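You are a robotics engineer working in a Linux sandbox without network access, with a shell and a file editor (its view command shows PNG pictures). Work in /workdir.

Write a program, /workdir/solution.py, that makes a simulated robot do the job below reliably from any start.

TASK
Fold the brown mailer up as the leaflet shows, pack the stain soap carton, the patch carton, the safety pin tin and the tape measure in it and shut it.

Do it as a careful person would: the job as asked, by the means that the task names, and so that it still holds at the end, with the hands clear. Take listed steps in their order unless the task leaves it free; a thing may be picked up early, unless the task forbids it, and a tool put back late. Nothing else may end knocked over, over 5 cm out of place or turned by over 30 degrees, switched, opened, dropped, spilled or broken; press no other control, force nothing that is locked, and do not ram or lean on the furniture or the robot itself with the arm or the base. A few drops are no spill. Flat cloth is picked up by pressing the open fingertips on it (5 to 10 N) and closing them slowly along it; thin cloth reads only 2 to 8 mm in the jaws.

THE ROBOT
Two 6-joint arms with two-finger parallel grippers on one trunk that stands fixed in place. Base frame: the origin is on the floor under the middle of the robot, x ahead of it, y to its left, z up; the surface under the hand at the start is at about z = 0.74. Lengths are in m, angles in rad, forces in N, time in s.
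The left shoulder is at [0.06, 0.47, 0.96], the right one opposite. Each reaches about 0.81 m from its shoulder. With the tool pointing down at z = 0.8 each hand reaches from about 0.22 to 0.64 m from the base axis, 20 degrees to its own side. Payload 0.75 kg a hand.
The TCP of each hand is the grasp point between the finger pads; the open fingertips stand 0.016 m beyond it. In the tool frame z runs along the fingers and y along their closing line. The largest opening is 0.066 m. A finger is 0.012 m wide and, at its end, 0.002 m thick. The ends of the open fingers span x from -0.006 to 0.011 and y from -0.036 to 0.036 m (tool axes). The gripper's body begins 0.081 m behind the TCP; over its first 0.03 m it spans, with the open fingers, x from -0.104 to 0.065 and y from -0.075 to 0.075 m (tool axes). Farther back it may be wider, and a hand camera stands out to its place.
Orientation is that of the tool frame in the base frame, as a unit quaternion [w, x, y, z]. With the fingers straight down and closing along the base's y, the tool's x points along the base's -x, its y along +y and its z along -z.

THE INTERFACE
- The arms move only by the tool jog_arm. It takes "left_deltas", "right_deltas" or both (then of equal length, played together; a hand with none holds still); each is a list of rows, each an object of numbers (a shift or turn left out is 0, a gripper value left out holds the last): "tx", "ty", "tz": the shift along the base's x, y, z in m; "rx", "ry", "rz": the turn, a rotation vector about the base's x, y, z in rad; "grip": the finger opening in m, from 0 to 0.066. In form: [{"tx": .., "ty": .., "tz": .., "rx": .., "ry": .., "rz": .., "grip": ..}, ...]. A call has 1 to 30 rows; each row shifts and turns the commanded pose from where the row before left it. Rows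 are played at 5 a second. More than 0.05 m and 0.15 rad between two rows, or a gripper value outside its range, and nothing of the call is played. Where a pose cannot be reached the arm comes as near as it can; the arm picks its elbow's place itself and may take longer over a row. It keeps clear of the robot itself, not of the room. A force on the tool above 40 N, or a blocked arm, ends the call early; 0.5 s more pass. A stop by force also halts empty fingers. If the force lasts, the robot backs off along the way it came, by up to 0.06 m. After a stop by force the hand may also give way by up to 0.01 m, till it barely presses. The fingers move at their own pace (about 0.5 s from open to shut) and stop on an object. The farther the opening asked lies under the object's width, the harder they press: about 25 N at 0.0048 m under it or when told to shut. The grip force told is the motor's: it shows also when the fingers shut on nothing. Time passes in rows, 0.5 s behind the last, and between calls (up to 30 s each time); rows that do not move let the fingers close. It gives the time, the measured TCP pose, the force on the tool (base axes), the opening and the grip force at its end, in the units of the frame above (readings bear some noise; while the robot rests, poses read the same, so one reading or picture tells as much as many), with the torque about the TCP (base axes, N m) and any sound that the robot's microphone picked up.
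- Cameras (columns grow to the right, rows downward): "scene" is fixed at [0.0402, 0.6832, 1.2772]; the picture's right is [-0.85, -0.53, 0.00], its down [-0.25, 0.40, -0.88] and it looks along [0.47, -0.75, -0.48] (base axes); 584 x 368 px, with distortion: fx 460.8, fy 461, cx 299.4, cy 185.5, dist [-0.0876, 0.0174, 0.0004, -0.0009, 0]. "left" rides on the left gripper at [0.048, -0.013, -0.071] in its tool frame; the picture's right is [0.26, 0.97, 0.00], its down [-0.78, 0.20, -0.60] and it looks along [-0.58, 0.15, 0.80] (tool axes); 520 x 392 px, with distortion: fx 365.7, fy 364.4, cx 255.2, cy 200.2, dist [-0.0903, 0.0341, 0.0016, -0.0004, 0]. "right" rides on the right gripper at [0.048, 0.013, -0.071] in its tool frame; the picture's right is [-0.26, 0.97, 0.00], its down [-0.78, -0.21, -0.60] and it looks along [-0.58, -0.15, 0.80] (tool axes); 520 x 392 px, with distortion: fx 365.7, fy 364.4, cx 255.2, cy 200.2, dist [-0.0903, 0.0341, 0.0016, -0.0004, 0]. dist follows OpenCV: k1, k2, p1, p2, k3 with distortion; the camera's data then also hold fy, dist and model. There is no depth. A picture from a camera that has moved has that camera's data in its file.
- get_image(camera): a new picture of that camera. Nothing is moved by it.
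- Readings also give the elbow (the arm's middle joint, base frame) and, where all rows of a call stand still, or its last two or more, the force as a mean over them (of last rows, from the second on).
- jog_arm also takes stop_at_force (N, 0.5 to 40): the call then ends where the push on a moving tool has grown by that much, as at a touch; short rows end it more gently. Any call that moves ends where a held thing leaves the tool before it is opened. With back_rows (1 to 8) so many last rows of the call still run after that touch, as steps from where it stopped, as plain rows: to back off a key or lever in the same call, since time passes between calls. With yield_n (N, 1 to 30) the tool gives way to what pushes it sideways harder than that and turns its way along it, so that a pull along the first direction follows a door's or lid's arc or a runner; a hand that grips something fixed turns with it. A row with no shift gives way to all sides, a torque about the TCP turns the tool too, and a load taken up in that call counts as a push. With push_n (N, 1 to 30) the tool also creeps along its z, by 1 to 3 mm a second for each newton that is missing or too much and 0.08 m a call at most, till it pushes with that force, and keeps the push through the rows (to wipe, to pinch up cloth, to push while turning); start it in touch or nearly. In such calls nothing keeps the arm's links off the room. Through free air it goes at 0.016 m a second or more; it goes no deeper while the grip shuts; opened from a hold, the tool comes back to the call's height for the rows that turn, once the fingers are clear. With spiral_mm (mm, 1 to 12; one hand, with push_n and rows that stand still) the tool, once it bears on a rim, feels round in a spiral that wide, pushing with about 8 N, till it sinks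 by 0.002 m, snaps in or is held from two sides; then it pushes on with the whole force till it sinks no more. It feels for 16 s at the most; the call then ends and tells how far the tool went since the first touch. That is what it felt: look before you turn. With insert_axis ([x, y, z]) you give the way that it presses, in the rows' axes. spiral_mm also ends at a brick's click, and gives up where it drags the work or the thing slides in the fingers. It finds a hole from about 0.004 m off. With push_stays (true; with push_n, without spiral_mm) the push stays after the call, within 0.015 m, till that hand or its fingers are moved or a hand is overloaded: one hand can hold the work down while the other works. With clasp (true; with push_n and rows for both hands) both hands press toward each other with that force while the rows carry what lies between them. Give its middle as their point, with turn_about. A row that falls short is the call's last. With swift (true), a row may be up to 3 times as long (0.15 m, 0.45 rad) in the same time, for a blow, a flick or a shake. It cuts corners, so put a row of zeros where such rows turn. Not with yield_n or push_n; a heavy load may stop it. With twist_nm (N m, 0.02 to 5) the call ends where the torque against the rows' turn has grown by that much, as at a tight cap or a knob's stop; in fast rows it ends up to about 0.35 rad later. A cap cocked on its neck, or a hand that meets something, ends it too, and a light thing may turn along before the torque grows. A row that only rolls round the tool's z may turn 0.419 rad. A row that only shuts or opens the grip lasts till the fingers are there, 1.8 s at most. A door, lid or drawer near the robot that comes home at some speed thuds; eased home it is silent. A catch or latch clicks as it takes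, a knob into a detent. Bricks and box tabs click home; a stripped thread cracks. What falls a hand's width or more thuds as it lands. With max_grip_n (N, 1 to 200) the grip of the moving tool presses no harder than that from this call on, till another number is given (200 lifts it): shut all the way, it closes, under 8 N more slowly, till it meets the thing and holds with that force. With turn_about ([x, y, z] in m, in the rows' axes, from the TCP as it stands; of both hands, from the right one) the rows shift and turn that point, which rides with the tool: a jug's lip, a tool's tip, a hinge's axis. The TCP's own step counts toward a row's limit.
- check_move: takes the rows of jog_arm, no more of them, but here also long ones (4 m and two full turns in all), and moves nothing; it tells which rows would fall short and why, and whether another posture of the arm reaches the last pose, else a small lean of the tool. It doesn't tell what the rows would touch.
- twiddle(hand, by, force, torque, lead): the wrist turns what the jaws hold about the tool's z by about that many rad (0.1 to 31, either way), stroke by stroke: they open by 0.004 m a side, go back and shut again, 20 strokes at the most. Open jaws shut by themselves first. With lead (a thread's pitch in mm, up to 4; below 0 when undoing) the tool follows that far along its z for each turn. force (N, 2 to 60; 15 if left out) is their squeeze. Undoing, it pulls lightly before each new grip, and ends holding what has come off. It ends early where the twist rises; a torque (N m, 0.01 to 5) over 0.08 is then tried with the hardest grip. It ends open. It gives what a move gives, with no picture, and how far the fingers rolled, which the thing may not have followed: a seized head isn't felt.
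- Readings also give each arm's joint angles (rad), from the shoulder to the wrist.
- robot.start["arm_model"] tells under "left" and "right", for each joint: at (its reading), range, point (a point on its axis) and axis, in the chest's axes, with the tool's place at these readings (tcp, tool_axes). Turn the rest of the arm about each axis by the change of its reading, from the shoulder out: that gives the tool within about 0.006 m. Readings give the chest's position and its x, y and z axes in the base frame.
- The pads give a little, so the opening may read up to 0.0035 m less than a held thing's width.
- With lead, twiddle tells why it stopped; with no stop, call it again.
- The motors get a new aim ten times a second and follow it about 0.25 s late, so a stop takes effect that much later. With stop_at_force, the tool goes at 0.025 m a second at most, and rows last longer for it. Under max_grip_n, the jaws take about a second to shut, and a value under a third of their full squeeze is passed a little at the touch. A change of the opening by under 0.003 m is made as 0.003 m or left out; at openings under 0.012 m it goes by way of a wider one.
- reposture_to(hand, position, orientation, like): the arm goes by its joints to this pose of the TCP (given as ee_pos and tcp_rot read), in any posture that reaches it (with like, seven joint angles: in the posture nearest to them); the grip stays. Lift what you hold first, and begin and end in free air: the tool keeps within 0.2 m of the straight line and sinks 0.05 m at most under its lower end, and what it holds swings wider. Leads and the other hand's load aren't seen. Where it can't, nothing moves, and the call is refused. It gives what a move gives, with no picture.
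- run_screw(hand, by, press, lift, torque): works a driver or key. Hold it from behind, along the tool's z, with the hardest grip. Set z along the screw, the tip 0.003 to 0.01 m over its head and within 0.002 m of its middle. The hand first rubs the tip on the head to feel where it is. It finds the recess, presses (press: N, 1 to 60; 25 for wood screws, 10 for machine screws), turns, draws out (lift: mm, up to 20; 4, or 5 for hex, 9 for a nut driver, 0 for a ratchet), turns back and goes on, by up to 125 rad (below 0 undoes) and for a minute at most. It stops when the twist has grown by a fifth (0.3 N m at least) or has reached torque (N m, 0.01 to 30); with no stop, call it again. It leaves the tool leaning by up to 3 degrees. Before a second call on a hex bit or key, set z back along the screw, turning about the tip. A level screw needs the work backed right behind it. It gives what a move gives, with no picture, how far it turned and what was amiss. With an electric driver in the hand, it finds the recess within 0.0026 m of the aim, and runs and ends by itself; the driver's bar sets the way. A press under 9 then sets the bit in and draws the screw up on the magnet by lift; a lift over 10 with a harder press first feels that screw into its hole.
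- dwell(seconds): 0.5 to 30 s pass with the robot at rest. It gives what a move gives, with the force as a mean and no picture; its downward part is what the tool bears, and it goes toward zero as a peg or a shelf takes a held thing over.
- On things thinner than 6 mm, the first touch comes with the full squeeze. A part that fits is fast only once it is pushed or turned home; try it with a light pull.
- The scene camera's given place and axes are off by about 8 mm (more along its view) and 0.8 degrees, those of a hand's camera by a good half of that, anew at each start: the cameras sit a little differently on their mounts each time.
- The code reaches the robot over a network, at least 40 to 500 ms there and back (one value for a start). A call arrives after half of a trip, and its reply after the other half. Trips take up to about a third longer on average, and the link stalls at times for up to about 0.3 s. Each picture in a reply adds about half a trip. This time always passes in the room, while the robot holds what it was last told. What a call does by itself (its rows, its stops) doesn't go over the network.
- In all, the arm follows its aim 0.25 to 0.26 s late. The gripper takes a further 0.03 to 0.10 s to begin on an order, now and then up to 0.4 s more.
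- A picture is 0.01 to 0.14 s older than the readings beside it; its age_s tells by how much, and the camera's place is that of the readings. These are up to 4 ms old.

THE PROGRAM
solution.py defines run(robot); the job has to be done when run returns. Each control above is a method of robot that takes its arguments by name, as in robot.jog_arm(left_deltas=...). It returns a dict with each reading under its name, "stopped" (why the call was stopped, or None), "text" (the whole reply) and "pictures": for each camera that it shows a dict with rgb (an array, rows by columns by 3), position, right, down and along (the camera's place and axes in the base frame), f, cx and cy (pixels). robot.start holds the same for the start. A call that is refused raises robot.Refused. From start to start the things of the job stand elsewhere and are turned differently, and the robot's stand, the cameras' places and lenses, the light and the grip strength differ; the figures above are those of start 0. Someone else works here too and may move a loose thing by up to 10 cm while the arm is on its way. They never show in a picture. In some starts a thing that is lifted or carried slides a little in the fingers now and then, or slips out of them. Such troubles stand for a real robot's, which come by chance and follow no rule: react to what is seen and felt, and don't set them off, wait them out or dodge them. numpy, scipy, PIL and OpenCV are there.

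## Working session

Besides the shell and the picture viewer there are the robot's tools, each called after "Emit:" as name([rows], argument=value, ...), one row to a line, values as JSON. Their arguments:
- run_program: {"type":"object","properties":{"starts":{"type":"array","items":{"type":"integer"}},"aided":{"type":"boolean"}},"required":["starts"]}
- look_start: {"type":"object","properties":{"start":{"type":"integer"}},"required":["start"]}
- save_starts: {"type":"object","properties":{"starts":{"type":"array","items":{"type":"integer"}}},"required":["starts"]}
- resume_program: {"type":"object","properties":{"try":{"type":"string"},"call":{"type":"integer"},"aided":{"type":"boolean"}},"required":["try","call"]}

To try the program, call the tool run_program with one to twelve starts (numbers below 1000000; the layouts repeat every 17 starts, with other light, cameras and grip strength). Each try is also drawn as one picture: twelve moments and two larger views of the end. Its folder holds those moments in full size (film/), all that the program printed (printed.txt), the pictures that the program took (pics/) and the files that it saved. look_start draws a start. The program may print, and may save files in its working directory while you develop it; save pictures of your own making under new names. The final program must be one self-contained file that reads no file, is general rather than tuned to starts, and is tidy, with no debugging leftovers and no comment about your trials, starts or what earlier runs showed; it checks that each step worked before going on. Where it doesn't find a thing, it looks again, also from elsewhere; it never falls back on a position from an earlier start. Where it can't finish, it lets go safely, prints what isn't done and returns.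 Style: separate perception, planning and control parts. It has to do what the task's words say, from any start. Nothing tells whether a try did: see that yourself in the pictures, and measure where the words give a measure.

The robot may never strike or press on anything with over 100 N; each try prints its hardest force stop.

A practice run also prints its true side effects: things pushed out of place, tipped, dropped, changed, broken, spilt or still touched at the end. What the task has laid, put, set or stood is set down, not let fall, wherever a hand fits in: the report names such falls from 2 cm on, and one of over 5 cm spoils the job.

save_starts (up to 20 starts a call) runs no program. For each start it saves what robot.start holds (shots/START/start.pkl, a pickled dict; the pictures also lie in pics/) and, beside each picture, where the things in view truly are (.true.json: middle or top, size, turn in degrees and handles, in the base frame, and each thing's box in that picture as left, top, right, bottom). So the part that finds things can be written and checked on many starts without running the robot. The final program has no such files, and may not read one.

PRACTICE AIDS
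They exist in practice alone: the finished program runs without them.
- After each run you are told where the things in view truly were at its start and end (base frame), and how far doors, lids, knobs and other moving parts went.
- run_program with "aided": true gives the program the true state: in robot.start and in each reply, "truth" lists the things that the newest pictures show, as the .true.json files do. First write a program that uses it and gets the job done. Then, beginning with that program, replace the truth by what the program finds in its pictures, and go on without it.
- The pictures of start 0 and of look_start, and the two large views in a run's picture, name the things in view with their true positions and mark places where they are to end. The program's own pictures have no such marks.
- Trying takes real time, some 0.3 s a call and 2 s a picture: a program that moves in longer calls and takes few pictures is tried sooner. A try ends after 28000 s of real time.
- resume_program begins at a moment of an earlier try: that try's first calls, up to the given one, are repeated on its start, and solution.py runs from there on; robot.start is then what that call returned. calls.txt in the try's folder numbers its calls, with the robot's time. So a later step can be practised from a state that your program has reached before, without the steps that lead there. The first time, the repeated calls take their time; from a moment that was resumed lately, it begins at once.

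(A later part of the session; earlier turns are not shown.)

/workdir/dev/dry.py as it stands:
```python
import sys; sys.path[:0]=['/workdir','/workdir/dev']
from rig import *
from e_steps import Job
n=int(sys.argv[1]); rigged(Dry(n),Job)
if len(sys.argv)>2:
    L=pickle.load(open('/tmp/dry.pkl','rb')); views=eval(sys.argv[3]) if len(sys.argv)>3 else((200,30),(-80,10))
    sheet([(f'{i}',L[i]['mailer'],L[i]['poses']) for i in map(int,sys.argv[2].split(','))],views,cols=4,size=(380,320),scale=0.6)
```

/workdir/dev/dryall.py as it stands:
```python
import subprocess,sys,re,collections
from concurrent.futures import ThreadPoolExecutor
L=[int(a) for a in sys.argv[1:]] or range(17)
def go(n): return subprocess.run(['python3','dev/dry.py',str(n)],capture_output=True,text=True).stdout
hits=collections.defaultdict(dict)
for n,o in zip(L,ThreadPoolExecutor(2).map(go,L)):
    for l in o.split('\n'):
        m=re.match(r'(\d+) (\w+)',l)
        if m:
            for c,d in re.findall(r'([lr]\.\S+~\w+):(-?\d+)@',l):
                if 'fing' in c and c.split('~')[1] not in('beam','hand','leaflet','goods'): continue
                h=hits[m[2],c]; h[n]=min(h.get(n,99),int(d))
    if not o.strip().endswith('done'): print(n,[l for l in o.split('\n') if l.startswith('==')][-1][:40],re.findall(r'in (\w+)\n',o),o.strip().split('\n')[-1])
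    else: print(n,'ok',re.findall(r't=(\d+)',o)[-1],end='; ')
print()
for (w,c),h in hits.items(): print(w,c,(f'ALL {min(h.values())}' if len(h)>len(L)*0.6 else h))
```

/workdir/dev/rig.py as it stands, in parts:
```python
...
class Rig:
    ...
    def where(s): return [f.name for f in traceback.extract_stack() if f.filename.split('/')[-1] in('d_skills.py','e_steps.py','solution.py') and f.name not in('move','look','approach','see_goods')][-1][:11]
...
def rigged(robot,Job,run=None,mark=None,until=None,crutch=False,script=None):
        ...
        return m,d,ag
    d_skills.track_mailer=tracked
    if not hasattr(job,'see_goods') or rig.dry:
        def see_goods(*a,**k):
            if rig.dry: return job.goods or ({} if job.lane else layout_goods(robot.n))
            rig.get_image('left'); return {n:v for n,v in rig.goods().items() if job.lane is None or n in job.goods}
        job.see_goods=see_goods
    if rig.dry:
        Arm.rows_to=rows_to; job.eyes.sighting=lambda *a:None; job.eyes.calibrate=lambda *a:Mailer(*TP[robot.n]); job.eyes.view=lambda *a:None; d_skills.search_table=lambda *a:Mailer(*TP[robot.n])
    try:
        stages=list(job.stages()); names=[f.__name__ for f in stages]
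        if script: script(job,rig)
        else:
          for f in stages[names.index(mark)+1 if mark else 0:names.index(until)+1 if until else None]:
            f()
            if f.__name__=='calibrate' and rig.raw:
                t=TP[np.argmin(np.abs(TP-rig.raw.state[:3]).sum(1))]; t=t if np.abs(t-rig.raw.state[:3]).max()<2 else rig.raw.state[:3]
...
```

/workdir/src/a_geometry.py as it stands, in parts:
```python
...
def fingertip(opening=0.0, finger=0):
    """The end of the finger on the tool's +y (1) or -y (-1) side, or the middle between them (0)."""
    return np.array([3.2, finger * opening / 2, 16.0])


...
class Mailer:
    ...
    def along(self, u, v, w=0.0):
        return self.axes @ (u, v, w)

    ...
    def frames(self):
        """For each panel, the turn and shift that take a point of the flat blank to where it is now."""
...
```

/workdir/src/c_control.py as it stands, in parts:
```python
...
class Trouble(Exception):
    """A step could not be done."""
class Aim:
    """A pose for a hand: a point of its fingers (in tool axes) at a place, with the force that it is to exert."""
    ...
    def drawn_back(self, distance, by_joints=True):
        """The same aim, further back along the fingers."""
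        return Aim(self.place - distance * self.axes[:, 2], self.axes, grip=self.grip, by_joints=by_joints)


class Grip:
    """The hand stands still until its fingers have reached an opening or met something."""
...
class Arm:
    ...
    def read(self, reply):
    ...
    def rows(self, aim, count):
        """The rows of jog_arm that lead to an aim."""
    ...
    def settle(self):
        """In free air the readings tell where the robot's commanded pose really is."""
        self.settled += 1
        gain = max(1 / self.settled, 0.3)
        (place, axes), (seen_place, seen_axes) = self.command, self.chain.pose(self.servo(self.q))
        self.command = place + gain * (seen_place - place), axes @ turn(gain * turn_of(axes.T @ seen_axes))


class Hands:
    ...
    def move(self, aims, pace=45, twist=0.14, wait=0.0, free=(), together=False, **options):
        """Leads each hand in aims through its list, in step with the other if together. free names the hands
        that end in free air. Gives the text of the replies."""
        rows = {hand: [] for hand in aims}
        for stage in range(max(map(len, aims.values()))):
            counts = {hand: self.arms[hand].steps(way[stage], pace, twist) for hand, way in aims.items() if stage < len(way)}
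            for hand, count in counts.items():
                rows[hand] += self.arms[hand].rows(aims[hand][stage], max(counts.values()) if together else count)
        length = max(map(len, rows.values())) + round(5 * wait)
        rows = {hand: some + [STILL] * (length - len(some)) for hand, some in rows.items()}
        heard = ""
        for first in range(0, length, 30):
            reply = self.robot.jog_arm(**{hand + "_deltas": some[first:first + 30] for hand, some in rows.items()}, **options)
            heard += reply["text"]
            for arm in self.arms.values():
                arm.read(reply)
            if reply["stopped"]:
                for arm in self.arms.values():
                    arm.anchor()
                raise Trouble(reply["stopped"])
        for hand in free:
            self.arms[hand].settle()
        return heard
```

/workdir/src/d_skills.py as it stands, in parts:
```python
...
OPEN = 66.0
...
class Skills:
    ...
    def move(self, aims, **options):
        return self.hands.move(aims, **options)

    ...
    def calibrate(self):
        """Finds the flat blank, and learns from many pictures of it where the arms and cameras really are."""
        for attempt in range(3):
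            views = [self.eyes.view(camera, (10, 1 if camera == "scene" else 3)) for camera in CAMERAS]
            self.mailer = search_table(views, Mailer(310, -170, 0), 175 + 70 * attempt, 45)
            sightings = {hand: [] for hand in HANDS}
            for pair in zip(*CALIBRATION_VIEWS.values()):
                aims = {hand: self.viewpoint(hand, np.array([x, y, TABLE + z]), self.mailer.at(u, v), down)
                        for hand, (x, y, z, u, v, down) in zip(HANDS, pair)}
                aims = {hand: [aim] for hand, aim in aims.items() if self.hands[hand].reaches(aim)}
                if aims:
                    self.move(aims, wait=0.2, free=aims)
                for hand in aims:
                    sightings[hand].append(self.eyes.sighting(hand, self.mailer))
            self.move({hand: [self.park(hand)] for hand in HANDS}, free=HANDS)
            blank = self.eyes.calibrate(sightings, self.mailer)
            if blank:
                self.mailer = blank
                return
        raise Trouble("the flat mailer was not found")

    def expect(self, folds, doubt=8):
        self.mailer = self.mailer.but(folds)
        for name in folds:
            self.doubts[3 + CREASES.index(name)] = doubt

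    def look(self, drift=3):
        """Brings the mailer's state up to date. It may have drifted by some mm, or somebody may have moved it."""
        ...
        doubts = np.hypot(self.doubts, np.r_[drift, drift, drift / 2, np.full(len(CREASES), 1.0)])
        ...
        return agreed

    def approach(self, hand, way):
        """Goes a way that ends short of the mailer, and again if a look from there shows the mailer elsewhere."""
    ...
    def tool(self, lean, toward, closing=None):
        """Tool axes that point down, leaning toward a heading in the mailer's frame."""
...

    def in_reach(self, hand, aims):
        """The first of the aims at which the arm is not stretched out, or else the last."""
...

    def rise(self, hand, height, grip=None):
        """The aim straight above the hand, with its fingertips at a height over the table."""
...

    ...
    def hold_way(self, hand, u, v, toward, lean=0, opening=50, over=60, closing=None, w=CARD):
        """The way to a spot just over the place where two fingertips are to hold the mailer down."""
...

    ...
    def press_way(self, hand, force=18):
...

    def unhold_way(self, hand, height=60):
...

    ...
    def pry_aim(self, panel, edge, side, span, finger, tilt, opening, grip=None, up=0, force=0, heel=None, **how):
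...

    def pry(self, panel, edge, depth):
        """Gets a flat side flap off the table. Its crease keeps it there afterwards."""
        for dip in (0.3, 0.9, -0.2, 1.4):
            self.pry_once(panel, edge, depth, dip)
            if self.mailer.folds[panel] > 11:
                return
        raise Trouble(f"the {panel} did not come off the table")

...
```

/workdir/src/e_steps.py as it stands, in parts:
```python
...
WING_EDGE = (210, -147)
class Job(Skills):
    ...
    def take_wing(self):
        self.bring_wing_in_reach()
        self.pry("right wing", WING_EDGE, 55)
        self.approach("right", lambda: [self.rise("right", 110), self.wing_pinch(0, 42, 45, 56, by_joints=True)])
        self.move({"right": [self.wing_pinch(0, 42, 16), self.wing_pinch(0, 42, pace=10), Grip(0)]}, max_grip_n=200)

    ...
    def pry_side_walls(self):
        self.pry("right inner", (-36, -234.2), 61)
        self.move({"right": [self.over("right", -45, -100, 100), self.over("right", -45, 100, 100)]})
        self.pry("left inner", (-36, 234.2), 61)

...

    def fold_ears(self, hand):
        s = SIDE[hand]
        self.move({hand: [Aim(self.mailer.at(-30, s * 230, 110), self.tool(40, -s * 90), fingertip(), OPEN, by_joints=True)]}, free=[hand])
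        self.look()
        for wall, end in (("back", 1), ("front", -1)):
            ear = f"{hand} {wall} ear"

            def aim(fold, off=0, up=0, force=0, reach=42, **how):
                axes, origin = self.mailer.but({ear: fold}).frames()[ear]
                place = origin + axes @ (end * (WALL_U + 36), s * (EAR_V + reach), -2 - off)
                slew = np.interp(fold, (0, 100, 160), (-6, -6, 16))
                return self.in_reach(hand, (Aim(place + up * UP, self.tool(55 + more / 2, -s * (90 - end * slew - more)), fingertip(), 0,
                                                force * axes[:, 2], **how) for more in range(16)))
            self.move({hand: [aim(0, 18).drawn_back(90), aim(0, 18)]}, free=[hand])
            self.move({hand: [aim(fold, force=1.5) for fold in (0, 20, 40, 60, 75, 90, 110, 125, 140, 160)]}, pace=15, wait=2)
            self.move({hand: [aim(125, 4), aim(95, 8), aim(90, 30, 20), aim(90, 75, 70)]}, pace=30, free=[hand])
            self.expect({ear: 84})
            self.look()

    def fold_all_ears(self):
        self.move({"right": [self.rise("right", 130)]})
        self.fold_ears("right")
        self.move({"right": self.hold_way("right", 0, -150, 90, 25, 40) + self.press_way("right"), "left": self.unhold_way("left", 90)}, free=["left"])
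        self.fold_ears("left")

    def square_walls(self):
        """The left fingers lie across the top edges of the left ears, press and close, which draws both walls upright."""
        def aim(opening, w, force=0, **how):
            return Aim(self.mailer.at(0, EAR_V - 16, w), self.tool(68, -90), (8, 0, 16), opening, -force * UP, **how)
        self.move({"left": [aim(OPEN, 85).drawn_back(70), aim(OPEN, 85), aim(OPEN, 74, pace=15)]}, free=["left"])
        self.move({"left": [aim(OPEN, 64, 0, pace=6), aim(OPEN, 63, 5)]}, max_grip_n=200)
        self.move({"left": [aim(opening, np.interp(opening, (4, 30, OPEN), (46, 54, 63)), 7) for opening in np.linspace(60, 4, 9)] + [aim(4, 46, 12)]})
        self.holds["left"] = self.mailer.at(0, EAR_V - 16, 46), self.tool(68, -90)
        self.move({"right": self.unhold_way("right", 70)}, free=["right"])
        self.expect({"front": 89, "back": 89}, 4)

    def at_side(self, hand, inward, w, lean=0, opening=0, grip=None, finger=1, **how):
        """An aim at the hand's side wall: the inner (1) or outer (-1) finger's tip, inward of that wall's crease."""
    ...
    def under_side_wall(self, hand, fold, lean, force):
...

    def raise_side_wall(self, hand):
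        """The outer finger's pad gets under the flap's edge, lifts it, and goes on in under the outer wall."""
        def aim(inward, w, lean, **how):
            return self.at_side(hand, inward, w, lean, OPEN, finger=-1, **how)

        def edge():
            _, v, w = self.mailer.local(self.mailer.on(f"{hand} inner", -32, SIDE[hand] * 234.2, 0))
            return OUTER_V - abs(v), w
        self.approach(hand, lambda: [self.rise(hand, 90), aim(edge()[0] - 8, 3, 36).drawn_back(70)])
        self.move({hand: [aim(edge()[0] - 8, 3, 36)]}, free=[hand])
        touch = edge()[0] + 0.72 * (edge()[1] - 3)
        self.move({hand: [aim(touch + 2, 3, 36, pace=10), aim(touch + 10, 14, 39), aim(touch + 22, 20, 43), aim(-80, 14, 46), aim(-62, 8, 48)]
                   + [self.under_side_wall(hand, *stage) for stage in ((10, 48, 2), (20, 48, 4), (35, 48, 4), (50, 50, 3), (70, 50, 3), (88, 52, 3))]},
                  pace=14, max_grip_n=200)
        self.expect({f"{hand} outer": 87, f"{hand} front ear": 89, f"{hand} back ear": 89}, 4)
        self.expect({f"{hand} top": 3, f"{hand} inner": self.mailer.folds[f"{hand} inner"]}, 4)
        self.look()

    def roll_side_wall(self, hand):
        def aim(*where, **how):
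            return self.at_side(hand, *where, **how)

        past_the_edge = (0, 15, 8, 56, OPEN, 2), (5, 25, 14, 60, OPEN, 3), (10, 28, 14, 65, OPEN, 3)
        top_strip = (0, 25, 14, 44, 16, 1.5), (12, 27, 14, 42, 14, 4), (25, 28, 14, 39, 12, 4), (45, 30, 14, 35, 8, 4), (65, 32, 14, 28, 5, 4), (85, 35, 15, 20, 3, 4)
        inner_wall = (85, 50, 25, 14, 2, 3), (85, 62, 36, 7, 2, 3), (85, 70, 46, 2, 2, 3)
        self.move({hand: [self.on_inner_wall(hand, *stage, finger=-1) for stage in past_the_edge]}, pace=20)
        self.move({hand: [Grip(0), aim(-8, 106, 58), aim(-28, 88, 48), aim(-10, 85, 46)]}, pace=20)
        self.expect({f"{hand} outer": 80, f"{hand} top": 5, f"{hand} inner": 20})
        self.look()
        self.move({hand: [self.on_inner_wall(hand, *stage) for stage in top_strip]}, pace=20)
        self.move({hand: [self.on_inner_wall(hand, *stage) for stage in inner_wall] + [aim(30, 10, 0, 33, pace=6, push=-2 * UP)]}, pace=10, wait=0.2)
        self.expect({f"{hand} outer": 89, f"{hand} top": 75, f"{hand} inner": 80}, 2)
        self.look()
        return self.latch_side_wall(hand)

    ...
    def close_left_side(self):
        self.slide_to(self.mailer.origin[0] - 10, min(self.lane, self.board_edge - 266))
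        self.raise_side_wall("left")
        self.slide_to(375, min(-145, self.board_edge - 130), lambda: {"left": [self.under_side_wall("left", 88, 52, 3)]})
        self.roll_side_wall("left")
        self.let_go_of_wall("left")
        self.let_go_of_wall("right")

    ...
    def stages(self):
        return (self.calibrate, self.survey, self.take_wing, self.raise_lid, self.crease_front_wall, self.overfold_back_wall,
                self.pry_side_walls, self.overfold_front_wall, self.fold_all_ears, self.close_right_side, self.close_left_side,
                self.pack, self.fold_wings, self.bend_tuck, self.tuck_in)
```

```bash
cd /workdir && python3 - <<'E'
p='src/c_control.py'; s=open(p).read()
s=s.replace('''        """In free air the readings tell where the robot's commanded pose really is."""
        self.settled += 1
        gain = max(1 / self.settled, 0.3)
''','''        """In free air the readings tell where the robot's commanded pose really is, and the next move starts from them."""
        self.goal, self.settled = self.q.copy(), self.settled + 1
        gain = max(1 / self.settled, 0.15)
''')
s=s.replace("length = max(map(len, rows.values())) + round(5 * wait)","length = max(map(len, rows.values())) + max(round(5 * wait), bool(free))")
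open(p,'w').write(s)
p='src/d_skills.py'; s=open(p).read()
s=s.replace("self.move(aims, wait=0.2, free=aims)","self.move(aims, free=aims)")
old=s[s.index('    def pry(self, panel'):]
s=s.replace(old,'''    def pry(self, panel, edge, span):
        """Gets a flat side flap off the table. Its crease keeps it there afterwards."""
        dip, gap = 0.0, 3.0
        for _ in range(5):
            step, hover = self.pry_once(panel, edge, span, gap, dip)
            if self.mailer.folds[panel] > 11:
                return
            if step < CARD / 2:
                gap += 2.5
            else:
                dip += 0.5 if hover > 0.5 else -0.5
        raise Trouble(f"the {panel} did not come off the table")

    def pry_once(self, panel, edge, span, gap, dip, angle=45, force=14):
        """One right fingertip (the heel) presses at the flap's crease, the other (the toe) feels for the table and
        squeezes the flap's edge, and the hand tilts. Gives the step down to the table and the toe's height over it."""
        arm, side, wide = self.hands["right"], np.sign(edge[1]), min(span + gap, OPEN)
        span, heel = wide - gap, None

        def aim(*where, **how):
            return self.pry_aim(panel, edge, side, span, side, *where, heel=heel, **how)

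        self.expect({panel: 0}, 2)
        self.approach("right", lambda: [aim(1, wide, wide, 75, by_joints=True)])
        self.move({"right": [aim(1, wide, up=10, pace=30), aim(1, wide, pace=6), aim(1, wide, force=force)]}, max_grip_n=8)
        heel = arm.where(fingertip(wide, -side))
        self.move({"right": [Aim(heel + self.mailer.along(0, side * wide, -CARD), aim(-6, wide).axes, fingertip(wide, side),
                                 push=-force * UP, twist=0.06, leaning=True)]})
        table = arm.where(fingertip(wide, side))[2]
        step = heel[2] - table
        level = -dip - step / wide / DEG
        self.move({"right": [aim(level, wide, force=force, twist=0.04, leaning=True), aim(level, wide, force=force, leaning=True),
                             aim(level, span - 1, span - 16, force=force, leaning=True)]}, wait=0.8)
        caught = arm.opening
        heel, hover = arm.where(fingertip(caught, -side)), arm.where(fingertip(caught, side))[2] - table
        self.move({"right": [aim(2, caught, force=force, twist=0.04, leaning=True), aim(angle, caught, force=force, twist=0.11)]}, wait=0.2)
        held = arm.opening > span - 12
        self.move({"right": [aim(0.6 * angle, caught, force=3), aim(0.6 * angle, OPEN, OPEN, 1), Grip(OPEN)]})
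        self.move({"right": [aim(0.6 * angle, OPEN, up=8), aim(0.6 * angle, OPEN, up=60)]}, free=["right"], max_grip_n=200)
        self.expect({panel: 0.55 * (angle - 9.5) * held})
        self.look(5)
        return step, hover
''')
open(p,'w').write(s)
p='src/e_steps.py'; s=open(p).read()
s=s.replace('self.pry("right wing", WING_EDGE, 55)','self.pry("right wing", WING_EDGE, 57)')
s=s.replace('(-36, -234.2), 61)','(-36, -234.2), 63)').replace('(-36, 234.2), 61)','(-36, 234.2), 63)')
old=s[s.index('    def fold_ears(self'):s.index('    def square_walls')]
s=s.replace(old,'''    def fold_ears(self, hand):
        s = SIDE[hand]
        self.move({hand: [Aim(self.mailer.at(-30, s * 230, 110), self.tool(40, -s * 90), fingertip(), 0, by_joints=True)]}, free=[hand])
        self.look()
        for wall, end in (("back", 1), ("front", -1)):
            ear = f"{hand} {wall} ear"

            def aim(fold, off=0, up=0, force=0, reach=42, **how):
                axes, origin = self.mailer.but({ear: fold}).frames()[ear]
                place = origin + axes @ (end * (WALL_U + 22), s * (EAR_V + reach), -2 - off)
                slew = np.interp(fold, (0, 100, 160), (-6, -6, 16))
                return self.in_reach(hand, (Aim(place + up * UP, self.tool(51 + more / 2, -s * (90 - end * slew - more)), fingertip(), 0,
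                                                force * axes[:, 2], **how) for more in range(16)))
            self.move({hand: [aim(0, 20, 6).drawn_back(90), aim(0, 20, 6)]}, free=[hand])
            self.move({hand: [aim(fold, force=1.5) for fold in (0, 20, 40, 60, 75, 90, 110, 125, 140, 160)]}, pace=15, wait=2)
            self.move({hand: [aim(125, 4), aim(95, 8), aim(90, 30, 25), aim(90, 75, 85)]}, pace=30, free=[hand])
            self.expect({ear: 84})
            self.expect({wall: self.mailer.folds[wall] - 3}, 5)
            self.look()

    def fold_right_ears(self):
        """The right side wall is also creased now, while the left hand has a firm hold on the base."""
        self.move({"right": [self.rise("right", 130)]})
        self.fold_ears("right")
        self.scoop_side_wall("right")
        self.move({"right": [self.under_side_wall("right", 88, 52, 3)]}, wait=1.5)
        self.move({"right": [self.under_side_wall("right", fold, 50, 0) for fold in (70, 50, 36)]
                   + [self.under_side_wall("right", 36, 50, 0).drawn_back(95, False)]}, pace=25, free=["right"])
        self.expect({"right outer": 48})
        self.look()

    def fold_left_ears(self):
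        self.move({"right": [self.rise("right", 170)] + self.hold_way("right", -12, -40, 90, 0, 36, 130, 90) + self.press_way("right")})
        self.move({"left": self.unhold_way("left", 90)}, free=["left"])
        self.fold_ears("left")

''')
s=s.replace('''        self.move({"right": self.unhold_way("right", 70)}, free=["right"])
        self.expect({"front": 89, "back": 89}, 4)''','''        self.move({"right": self.unhold_way("right", 150)}, free=["right"])
        self.expect({"front": 87, "back": 86}, 4)''')
s=s.replace("def raise_side_wall(self, hand):","def scoop_side_wall(self, hand):")
old=s[s.index('''                   + [self.under_side_wall(hand, *stage) for stage in ((10, 48, 2)'''):s.index('    def roll_side_wall')]
s=s.replace(old,'''                   + [self.under_side_wall(hand, *stage) for stage in ((10, 48, 2), (20, 48, 4), (35, 48, 4), (50, 50, 3), (70, 50, 3), (88, 52, 3))]},
                  pace=14, max_grip_n=200)
        self.side_wall_is_up(hand)

    def raise_side_wall(self, hand):
        """Pushes a side wall upright that is half way up already."""
        def before():
            return self.under_side_wall(hand, self.mailer.folds[f"{hand} outer"] - 12, 50, 0)
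        self.approach(hand, lambda: [self.rise(hand, 150), before().drawn_back(100)])
        self.move({hand: [before()]}, free=[hand])
        self.move({hand: [self.under_side_wall(hand, *stage) for stage in ((self.mailer.folds[f"{hand} outer"], 50, 0), (70, 50, 2), (88, 52, 3))]}, pace=12)
        self.side_wall_is_up(hand)

    def side_wall_is_up(self, hand):
        self.expect({f"{hand} outer": 87, f"{hand} front ear": 89, f"{hand} back ear": 89}, 4)
        self.expect({f"{hand} top": 3, f"{hand} inner": self.mailer.folds[f"{hand} inner"]}, 4)
        self.look()

''')
s=s.replace('''        self.raise_side_wall("left")''','''        self.scoop_side_wall("left")''')
s=s.replace("self.fold_all_ears, self.close_right_side","self.fold_right_ears, self.fold_left_ears, self.close_right_side")
open(p,'w').write(s)
p='dev/rig.py'; s=open(p).read()
s=s.replace("        Arm.rows_to=rows_to;","        once=job.pry_once; job.pry_once=lambda p,*a:(once(p,*a),job.expect({p:20}))[0]\n        Arm.rows_to=rows_to;")
open(p,'w').write(s)
E
python3 dev/dryall.py 10 1 4 | cut -c1-200 | grep -v "roll_side\|tuck_in\|^pry"; python3 dev/dry.py 4 | sed -n '/== overfold_front/,/roll_side/p' | cut -c1-170
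```

```text
10 ok 81; 1 ok 81; 4 ok 81; 
raise_lid l.rail~beam {10: 8}
fold_ears r.d405~rw ALL 1
fold_ears r.rail~rw ALL -3
fold_ears r.body~rw ALL 2
fold_left_e r.d405~T ALL -7
fold_left_e r.d405~L ALL -15
fold_ears r.d405~L ALL -15
fold_ears l.d405~lw ALL 2
square_wall r.d405~L ALL -9
square_wall r.d405~T ALL 3
raise_side_ r.d405~T ALL -17
raise_side_ r.cam~ri ALL 2
let_go_of_e l.rail~lw ALL 3
slide_to l.rail~li {10: -11}
slide_to l.body~li {10: -10}
slide_to l.cam~li {10: -2}
slide_to r.d405~rw ALL -2
pack r.d405~T ALL 2
take l.d405~beam ALL 9
overfold_fr l.rail~lw ALL 3
fold_ears l.rail~lw ALL -3
== overfold_front_wall: call 59 t=187 @388,-200,0.0 F=76 B=84 L=3 li=20 ri=20
64 fold_ears R 51,-62,25 o0 r.fing+1~rbe:-4@1 r.d405~rw:1@2 r.fing-1~rbe:-6@2 r.rail~rw:-3@10 r.body~rw:2@10 
65 fold_ears R 27,-179,113 o0 r.rail~rw:1@0 
67 fold_ears R -55,-62,27 o0 r.fing-1~rfe:-7@0 
71 scoop_side_ R -39,-87,84 o66 r.fing-1~ri:-3@3 
72 fold_right_ R -39,-87,84 o66 r.fing+1~ri:-4@0 
73 fold_right_ R -54,-202,117 o66 r.fing+1~ri:-5@0 
== fold_right_ears: call 73 t=233 @388,-200,0.0 F=73 B=81 L=3 li=20 rfe=89 rbe=89 ro=48 rt=3 ri=20
74 fold_left_e R -12,-40,3 o36 r.d405~T:-7@16 r.d405~L:-15@21 
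75 fold_left_e L 7,142,93 o26 r.d405~L:-15@0 
76 fold_ears L -30,230,110 o0 r.d405~L:-15@0 
77 fold_ears L 93,142,26 o0 r.d405~L:-15@0 
78 fold_ears L 53,62,26 o0 l.fing-1~lbe:-4@0 r.d405~L:-15@0 l.d405~lw:2@1 l.fing+1~lbe:-5@2 l.rail~lw:-3@10 
79 fold_ears L 28,179,115 o0 l.rail~lw:0@0 r.d405~L:-15@0 
80 fold_ears L -95,142,22 o0 r.d405~L:-9@0 
81 fold_ears L -56,62,28 o0 l.fing+1~lfe:-7@0 r.d405~L:-9@0 
82 fold_ears L -33,178,120 o0 r.d405~L:-9@0 
== fold_left_ears: call 82 t=265 @388,-200,0.0 F=70 B=78 L=3 lfe=84 lbe=84 li=20 rfe=89 rbe=89 ro=48 rt=3 ri=20
83 square_wall L -0,82,78 o66 r.d405~L:-9@0 
84 square_wall L -0,82,67 o66 r.d405~L:-9@0 
85 square_wall L -0,82,50 o4 r.d405~L:-9@0 l.fing-1~lfe:-6@3 l.fing+1~lbe:-5@6 
86 square_wall R -12,-43,153 o36 r.d405~L:-9@0 r.d405~T:3@4 
87 raise_side_ R -55,-206,120 o66 r.d405~T:-17@2 r.fing-1~ri:-3@6 
89 raise_side_ R -39,-87,84 o66 r.fing-1~rt:-5@1 r.fing-1~ri:-12@4 r.cam~ri:2@3 
92 roll_side_w R -31,-95,55 o27 r.fing+1~ri:-13@4 r.fing-1~ro:-4@5 
```

```bash
cd /workdir && sed -i 's/self.hold_way("right", -12, -40, 90, 0, 36, 130, 90)/self.hold_way("right", -16, -40, 90, 0, 36, 130, 0)/' src/e_steps.py && python3 dev/dry.py 4 | sed -n '/== fold_right/,/roll_side/p' | cut -c1-170; cat > solution.py <<'E'
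import sys; sys.path[:0]=['/workdir/src','/workdir/dev']
from rig import *
from e_steps import *
def run(robot): rigged(robot,Job,crutch=True)
E
```

```text
== fold_right_ears: call 73 t=233 @388,-200,0.0 F=73 B=81 L=3 li=20 rfe=89 rbe=89 ro=48 rt=3 ri=20
79 fold_ears L 53,62,26 o0 l.fing-1~lbe:-4@0 l.d405~lw:2@1 l.fing+1~lbe:-5@2 l.rail~lw:-3@10 
80 fold_ears L 28,179,115 o0 l.rail~lw:0@0 
82 fold_ears L -56,62,28 o0 l.fing+1~lfe:-7@0 
== fold_left_ears: call 83 t=269 @388,-200,0.0 F=70 B=78 L=3 lfe=84 lbe=84 li=20 rfe=89 rbe=89 ro=48 rt=3 ri=20
86 square_wall L -0,82,50 o4 l.fing-1~lfe:-6@3 l.fing+1~lbe:-5@6 
90 raise_side_ R -39,-87,84 o66 r.fing-1~rt:-5@1 r.fing-1~ri:-12@4 r.cam~ri:2@3 
93 roll_side_w R -31,-95,55 o27 r.fing+1~ri:-13@4 r.fing-1~ro:-4@5 
```

Emit:
run_program(starts=[1,10,4,3], aided=true)

```text
start 1: the program ran to its end; ended at 383 s after 229 calls; force stops 0; side effects: kit mailer right side is still touched; kit mailer right inner is still touched; kit mailer left front ear is still touched; kit mailer left back ear is still touched; picture: runs/063_start1/film.png
truly, at the start (base frame, m): brown mailer middle [0.269, -0.055, 0.741], turned -84.0 degrees; stain soap carton middle [0.253, 0.332, 0.757], turned 0.0 degrees; brown mailer inside top [0.273, -0.055, 0.743], turned -84.0 degrees; patch carton middle [0.375, 0.248, 0.756], turned 0.0 degrees; safety pin tin middle [0.253, 0.248, 0.757], turned -90.0 degrees; tape measure middle [0.377, 0.332, 0.756], turned 0.0 degrees; goods board middle [0.315, 0.29, 0.744], turned -90.0 degrees; brown mailer right inner wall middle [0.292, -0.258, 0.741], turned to 0.0 degrees (shut 90.0, open 0.0); brown mailer right wall top middle [0.288, -0.224, 0.741], turned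 to 0.0 degrees (shut 90.0, open 0.0); brown mailer right back ear middle [0.38, -0.173, 0.741], turned to 0.0 degrees (shut 90.0, open 0.0); brown mailer right outer wall middle [0.284, -0.189, 0.741], turned to 0.0 degrees (shut 90.0, open 0.0); brown mailer left inner wall middle [0.246, 0.148, 0.741], turned to 0.0 degrees (shut 90.0, open 0.0); brown mailer right lid wing middle [0.477, -0.148, 0.741], turned to 0.0 degrees (shut 90.0, open 0.0); brown mailer left lid wing middle [0.451, 0.081, 0.741], turned to 0.0 degrees (shut 90.0, open 0.0); brown mailer left back ear middle [0.351, 0.085, 0.741], turned to 0.0 degrees (shut 90.0, open 0.0)
truly, at the end (base frame, m): brown mailer middle [0.392, -0.19, 0.743], turned -87.0 degrees; stain soap carton middle [0.253, 0.332, 0.757], turned 0.0 degrees; brown mailer inside top [0.396, -0.19, 0.745], turned -87.0 degrees; patch carton middle [0.375, 0.248, 0.756], turned 0.0 degrees; safety pin tin middle [0.253, 0.248, 0.757], turned -90.0 degrees; tape measure middle [0.377, 0.332, 0.756], turned 0.0 degrees; brown mailer right front ear middle [0.358, -0.292, 0.777], turned to 89.6 degrees (shut 90.0, open 0.0); brown mailer right outer wall middle [0.397, -0.293, 0.777], turned to 89.7 degrees (shut 90.0, open 0.0); brown mailer right inner wall middle [0.396, -0.287, 0.778], turned to 100.3 degrees (shut 90.0, open 0.0); brown mailer right wall top middle [0.397, -0.289, 0.809], turned to 80.1 degrees (shut 90.0, open 0.0); brown mailer left back ear middle [0.424, -0.086, 0.773], turned to 86.2 degrees (shut 90.0, open 0.0); brown mailer left front ear middle [0.348, -0.091, 0.774], turned to 87.7 degrees (shut 90.0, open 0.0); brown mailer left outer wall middle [0.385, -0.056, 0.742], turned to 1.0 degrees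 (shut 90.0, open 0.0); brown mailer left lid wing middle [0.452, -0.069, 0.871], turned to 1.4 degrees (shut 90.0, open 0.0); brown mailer front wall middle [0.323, -0.193, 0.775], turned to 86.5 degrees (shut 90.0, open 0.0); brown mailer left inner wall middle [0.381, 0.012, 0.751], turned to 17.4 degrees (shut 90.0, open 0.0)
truly, parts that move: brown mailer right inner wall turns from 90 (shut) to 0 (open) degrees: 0 at the start, 0 to 111 on the way, 100.3 at the end; brown mailer right wall top turns from 90 (shut) to 0 (open) degrees: 0 at the start, -1.6 to 94.5 on the way, 80.1 at the end; brown mailer right back ear turns from 90 (shut) to 0 (open) degrees: 0 at the start, -1.2 to 157.3 on the way, 89.5 at the end; brown mailer right outer wall turns from 90 (shut) to 0 (open) degrees: 0 at the start, -0.1 to 90.4 on the way, 89.7 at the end; brown mailer left inner wall turns from 90 (shut) to 0 (open) degrees: 0 at the start, -0.2 to 43.6 on the way, 17.4 at the end; brown mailer right lid wing turns from 90 (shut) to 0 (open) degrees: 0 at the start, -11.3 to 47 on the way, -0.4 at the end; brown mailer left lid wing turns from 90 (shut) to 0 (open) degrees: 0 at the start, -1 to 1.5 on the way, 1.4 at the end; brown mailer left back ear turns from 90 (shut) to 0 (open) degrees: 0 at the start, -13.3 to 155.2 on the way, 86.2 at the end
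call 229  r/src/e_steps.py", line 216, in roll_side_wall
    return self.latch_side_wall(hand)
           ~~~~~~~~~~~~~~~~~~~~^^^^^^
  File "/workdir/src/e_steps.py", line 233, in latch_side_wall
    raise Trouble(f"the {hand} wall's tabs did not click")
c_control.Trouble: the right wall's tabs did not click

start 10: the program ran to its end; ended at 382 s after 222 calls; force stops 0; side effects: kit mailer right side is still touched; kit mailer right inner is still touched; kit mailer left front ear is still touched; kit mailer left back ear is still touched; picture: runs/063_start10/film.png
truly, at the start (base frame, m): brown mailer middle [0.287, -0.244, 0.741], turned -102.0 degrees; stain soap carton middle [0.303, 0.132, 0.757], turned 0.0 degrees; brown mailer inside top [0.291, -0.245, 0.743], turned -102.0 degrees; patch carton middle [0.425, 0.048, 0.756], turned 0.0 degrees; safety pin tin middle [0.303, 0.048, 0.757], turned -90.0 degrees; tape measure middle [0.427, 0.132, 0.756], turned 0.0 degrees; goods board middle [0.365, 0.09, 0.744], turned -90.0 degrees; brown mailer left inner wall middle [0.33, -0.044, 0.741], turned to 0.0 degrees (shut 90.0, open 0.0); brown mailer left wall top middle [0.323, -0.078, 0.741], turned to 0.0 degrees (shut 90.0, open 0.0); brown mailer left outer wall middle [0.316, -0.112, 0.741], turned to 0.0 degrees (shut 90.0, open 0.0); brown mailer left front ear middle [0.22, -0.096, 0.741], turned to -0.0 degrees (shut 90.0, open 0.0); brown mailer left back ear middle [0.409, -0.137, 0.741], turned to 0.0 degrees (shut 90.0, open 0.0); brown mailer front wall middle [0.192, -0.223, 0.741], turned to 0.0 degrees (shut 90.0, open 0.0); brown mailer back wall middle [0.383, -0.264, 0.741], turned to -0.0 degrees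 (shut 90.0, open 0.0); brown mailer left lid wing middle [0.503, -0.172, 0.741], turned to 0.0 degrees (shut 90.0, open 0.0); brown mailer right outer wall middle [0.259, -0.376, 0.741], turned to 0.0 degrees (shut 90.0, open 0.0)
truly, at the end (base frame, m): brown mailer middle [0.387, -0.25, 0.747], turned -89.0 degrees; stain soap carton middle [0.303, 0.132, 0.757], turned 0.0 degrees; brown mailer inside top [0.391, -0.25, 0.749], turned -89.0 degrees; safety pin tin middle [0.303, 0.048, 0.757], turned -90.0 degrees; brown mailer right front ear middle [0.348, -0.348, 0.786], turned to 89.9 degrees (shut 90.0, open 0.0); brown mailer right outer wall middle [0.389, -0.351, 0.785], turned to 90.4 degrees (shut 90.0, open 0.0); brown mailer right inner wall middle [0.389, -0.345, 0.788], turned to 121.6 degrees (shut 90.0, open 0.0); brown mailer left back ear middle [0.422, -0.14, 0.771], turned to 75.0 degrees (shut 90.0, open 0.0); brown mailer left front ear middle [0.344, -0.143, 0.775], turned to 78.9 degrees (shut 90.0, open 0.0); brown mailer right wall top middle [0.389, -0.346, 0.817], turned to 57.9 degrees (shut 90.0, open 0.0); brown mailer left outer wall middle [0.384, -0.115, 0.741], turned to 3.2 degrees (shut 90.0, open 0.0); brown mailer right back ear middle [0.425, -0.347, 0.782], turned to 89.9 degrees (shut 90.0, open 0.0); brown mailer left lid wing middle [0.443, -0.126, 0.87], turned to 1.3 degrees (shut 90.0, open 0.0); brown mailer left inner wall middle [0.383, -0.047, 0.752], turned to 18.9 degrees (shut 90.0, open 0.0); brown mailer front wall middle [0.317, -0.249, 0.778], turned to 82.8 degrees (shut 90.0, open 0.0); brown mailer back wall middle [0.453, -0.247, 0.779], turned to 91.0 degrees (shut 90.0, open 0.0)
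truly, parts that move: brown mailer left inner wall turns from 90 (shut) to 0 (open) degrees: 0 at the start, 0 to 44.9 on the way, 18.9 at the end; brown mailer left wall top turns from 90 (shut) to 0 (open) degrees: 0 at the start, -1.5 to 2.9 on the way, -0 at the end; brown mailer left outer wall turns from 90 (shut) to 0 (open) degrees: 0 at the start, -0.1 to 3.2 on the way, 3.2 at the end; brown mailer left front ear turns from 90 (shut) to 0 (open) degrees: -0 at the start, -9.1 to 156.4 on the way, 78.9 at the end; brown mailer left back ear turns from 90 (shut) to 0 (open) degrees: 0 at the start, -14.1 to 154.8 on the way, 75 at the end; brown mailer front wall turns from 90 (shut) to 0 (open) degrees: 0 at the start, 0 to 137 on the way, 82.8 at the end; brown mailer back wall turns from 90 (shut) to 0 (open) degrees: -0 at the start, -0.1 to 91 on the way, 91 at the end; brown mailer left lid wing turns from 90 (shut) to 0 (open) degrees: 0 at the start, 0 to 1.4 on the way, 1.3 at the end
call 222  r/src/e_steps.py", line 216, in roll_side_wall
    return self.latch_side_wall(hand)
           ~~~~~~~~~~~~~~~~~~~~^^^^^^
  File "/workdir/src/e_steps.py", line 233, in latch_side_wall
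    raise Trouble(f"the {hand} wall's tabs did not click")
c_control.Trouble: the right wall's tabs did not click

start 4: the program ran to its end; ended at 336 s after 235 calls; force stops 1, the hardest at 42 N; side effects: kit mailer left front ear is still touched; kit mailer right side is still touched; kit mailer right inner is still touched; kit mailer left side is still touched; kit mailer left inner is still touched; picture: runs/063_start4/film.png
truly, at the start (base frame, m): brown mailer middle [0.307, -0.238, 0.741], turned -92.0 degrees; stain soap carton middle [0.303, 0.182, 0.757], turned 0.0 degrees; brown mailer inside top [0.311, -0.238, 0.743], turned -92.0 degrees; patch carton middle [0.425, 0.098, 0.756], turned 0.0 degrees; safety pin tin middle [0.303, 0.098, 0.757], turned -90.0 degrees; tape measure middle [0.427, 0.182, 0.756], turned 0.0 degrees; goods board middle [0.365, 0.14, 0.744], turned -90.0 degrees; brown mailer back wall middle [0.405, -0.241, 0.741], turned to -0.0 degrees (shut 90.0, open 0.0); brown mailer left back ear middle [0.408, -0.112, 0.741], turned to 0.0 degrees (shut 90.0, open 0.0); brown mailer left outer wall middle [0.312, -0.103, 0.741], turned to 0.0 degrees (shut 90.0, open 0.0); brown mailer left inner wall middle [0.315, -0.033, 0.741], turned to 0.0 degrees (shut 90.0, open 0.0); brown mailer lid middle [0.501, -0.245, 0.741], turned to 0.0 degrees (shut 90.0, open 0.0); brown mailer front wall middle [0.209, -0.234, 0.741], turned to 0.0 degrees (shut 90.0, open 0.0); brown mailer left wall top middle [0.313, -0.068, 0.741], turned to 0.0 degrees (shut 90.0, open 0.0); brown mailer right back ear middle [0.398, -0.371, 0.741], turned to 0.0 degrees (shut 90.0, open 0.0); brown mailer right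 outer wall middle [0.301, -0.372, 0.741], turned to 0.0 degrees (shut 90.0, open 0.0)
truly, at the end (base frame, m): brown mailer middle [0.375, -0.158, 0.741], turned -93.0 degrees; stain soap carton middle [0.303, 0.182, 0.757], turned 0.0 degrees; patch carton middle [0.425, 0.098, 0.756], turned 0.0 degrees; brown mailer left wall top middle [0.381, -0.055, 0.808], turned to -0.0 degrees (shut 90.0, open 0.0); brown mailer right front ear middle [0.33, -0.255, 0.774], turned to 89.8 degrees (shut 90.0, open 0.0); brown mailer right outer wall middle [0.369, -0.261, 0.773], turned to 90.3 degrees (shut 90.0, open 0.0); brown mailer right inner wall middle [0.369, -0.254, 0.775], turned to 100.0 degrees (shut 90.0, open 0.0); brown mailer left inner wall middle [0.381, -0.058, 0.842], turned to 4.6 degrees (shut 90.0, open 0.0); brown mailer left outer wall middle [0.381, -0.055, 0.773], turned to 90.3 degrees (shut 90.0, open 0.0); brown mailer left front ear middle [0.342, -0.056, 0.774], turned to 89.8 degrees (shut 90.0, open 0.0); brown mailer right wall top middle [0.369, -0.257, 0.805], turned to 80.4 degrees (shut 90.0, open 0.0); brown mailer left back ear middle [0.419, -0.06, 0.773], turned to 89.8 degrees (shut 90.0, open 0.0); brown mailer left lid wing middle [0.448, -0.047, 0.871], turned to 6.7 degrees (shut 90.0, open 0.0); brown mailer front wall middle [0.306, -0.154, 0.773], turned to 85.8 degrees (shut 90.0, open 0.0); brown mailer back wall middle [0.443, -0.162, 0.773], turned to 86.7 degrees (shut 90.0, open 0.0); brown mailer lid middle [0.444, -0.162, 0.869], turned to 4.0 degrees (shut 90.0, open 0.0)
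truly, parts that move: brown mailer back wall turns from 90 (shut) to 0 (open) degrees: -0 at the start, -0 to 87.1 on the way, 86.7 at the end; brown mailer left back ear turns from 90 (shut) to 0 (open) degrees: 0 at the start, -21.4 to 150.5 on the way, 89.8 at the end; brown mailer left outer wall turns from 90 (shut) to 0 (open) degrees: 0 at the start, -0.1 to 91.4 on the way, 90.3 at the end; brown mailer left inner wall turns from 90 (shut) to 0 (open) degrees: 0 at the start, -41.4 to 42.6 on the way, 4.6 at the end; brown mailer lid turns from 90 (shut) to 0 (open) degrees: 0 at the start, 0 to 11.1 on the way, 4 at the end; brown mailer front wall turns from 90 (shut) to 0 (open) degrees: 0 at the start, 0 to 136.7 on the way, 85.8 at the end; brown mailer left wall top turns from 90 (shut) to 0 (open) degrees: 0 at the start, -8.1 to 5.2 on the way, -0 at the end; brown mailer right back ear turns from 90 (shut) to 0 (open) degrees: 0 at the start, -1.2 to 156.3 on the way, 89.8 at the end
call 235  ~~~~~~~~~~~~~^^^^^^^^^^^^^^^^^
  File "/workdir/src/c_control.py", line 197, in move
    raise Trouble(reply["stopped"])
c_control.Trouble: stopped in row 6 (left hand): the force on the tool passed its limit at 42 N (the readings are from after the stop); the commanded pose is now the measured one

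start 3: the program ran to its end; ended at 550 s after 351 calls; force stops 0; side effects: none; picture: runs/063_start3/film.png
truly, at the start (base frame, m): brown mailer middle [0.238, -0.177, 0.741], turned -94.0 degrees; stain soap carton middle [0.253, 0.232, 0.757], turned 0.0 degrees; brown mailer inside top [0.242, -0.178, 0.743], turned -94.0 degrees; patch carton middle [0.375, 0.148, 0.756], turned 0.0 degrees; safety pin tin middle [0.253, 0.148, 0.757], turned -90.0 degrees; tape measure middle [0.377, 0.232, 0.756], turned 0.0 degrees; brown mailer left outer wall middle [0.247, -0.043, 0.741], turned to 0.0 degrees (shut 90.0, open 0.0); brown mailer left back ear middle [0.343, -0.054, 0.741], turned to 0.0 degrees (shut 90.0, open 0.0); brown mailer left wall top middle [0.249, -0.008, 0.741], turned to 0.0 degrees (shut 90.0, open 0.0); brown mailer back wall middle [0.336, -0.184, 0.741], turned to -0.0 degrees (shut 90.0, open 0.0); brown mailer left inner wall middle [0.251, 0.026, 0.741], turned to 0.0 degrees (shut 90.0, open 0.0); brown mailer left front ear middle [0.15, -0.042, 0.741], turned to -0.0 degrees (shut 90.0, open 0.0); goods board middle [0.315, 0.19, 0.744], turned -90.0 degrees; brown mailer front wall middle [0.14, -0.171, 0.741], turned to 0.0 degrees (shut 90.0, open 0.0); brown mailer left lid wing middle [0.441, -0.075, 0.741], turned to 0.0 degrees (shut 90.0, open 0.0); brown mailer lid middle [0.432, -0.19, 0.741], turned to 0.0 degrees (shut 90.0, open 0.0)
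truly, at the end (base frame, m): brown mailer middle [0.36, -0.044, 0.741], turned -91.0 degrees; brown mailer right wall top middle [0.358, -0.144, 0.805], turned to 80.9 degrees (shut 90.0, open 0.0); brown mailer left wall top middle [0.361, 0.056, 0.805], turned to 83.0 degrees (shut 90.0, open 0.0); goods board middle [0.315, 0.19, 0.744], turned -90.0 degrees; brown mailer right lid wing middle [0.358, -0.137, 0.788], turned to 88.8 degrees (shut 90.0, open 0.0); brown mailer left lid wing middle [0.361, 0.049, 0.788], turned to 88.1 degrees (shut 90.0, open 0.0); brown mailer right outer wall middle [0.358, -0.148, 0.773], turned to 89.6 degrees (shut 90.0, open 0.0); brown mailer right inner wall middle [0.358, -0.141, 0.775], turned to 98.4 degrees (shut 90.0, open 0.0); brown mailer left outer wall middle [0.361, 0.059, 0.773], turned to 89.6 degrees (shut 90.0, open 0.0); brown mailer left inner wall middle [0.361, 0.053, 0.774], turned to 97.1 degrees (shut 90.0, open 0.0); brown mailer lid middle [0.363, -0.044, 0.811], turned to 85.7 degrees (shut 90.0, open 0.0); brown mailer tuck flap middle [0.298, -0.043, 0.79], turned to 92.8 degrees (shut 90.0, open 0.0); brown mailer front wall middle [0.293, -0.043, 0.773], turned to 89.5 degrees (shut 90.0, open 0.0); brown mailer back wall middle [0.427, -0.045, 0.773], turned to 88.4 degrees (shut 90.0, open 0.0); mailer leaflet middle [0.725, -0.144, 0.873], turned -90.0 degrees
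truly, parts that move: brown mailer left outer wall turns from 90 (shut) to 0 (open) degrees: 0 at the start, 0 to 90.4 on the way, 89.6 at the end; brown mailer left back ear turns from 90 (shut) to 0 (open) degrees: 0 at the start, -16.8 to 145.8 on the way, 89.6 at the end; brown mailer left wall top turns from 90 (shut) to 0 (open) degrees: 0 at the start, -0.1 to 98.1 on the way, 83 at the end; brown mailer back wall turns from 90 (shut) to 0 (open) degrees: -0 at the start, -0 to 91.2 on the way, 88.4 at the end; brown mailer left inner wall turns from 90 (shut) to 0 (open) degrees: 0 at the start, -0.1 to 108.9 on the way, 97.1 at the end; brown mailer left front ear turns from 90 (shut) to 0 (open) degrees: -0 at the start, -2.7 to 157.4 on the way, 89.6 at the end; brown mailer front wall turns from 90 (shut) to 0 (open) degrees: 0 at the start, 0 to 135.8 on the way, 89.5 at the end; brown mailer left lid wing turns from 90 (shut) to 0 (open) degrees: 0 at the start, -7.9 to 95.6 on the way, 88.1 at the end
done
```

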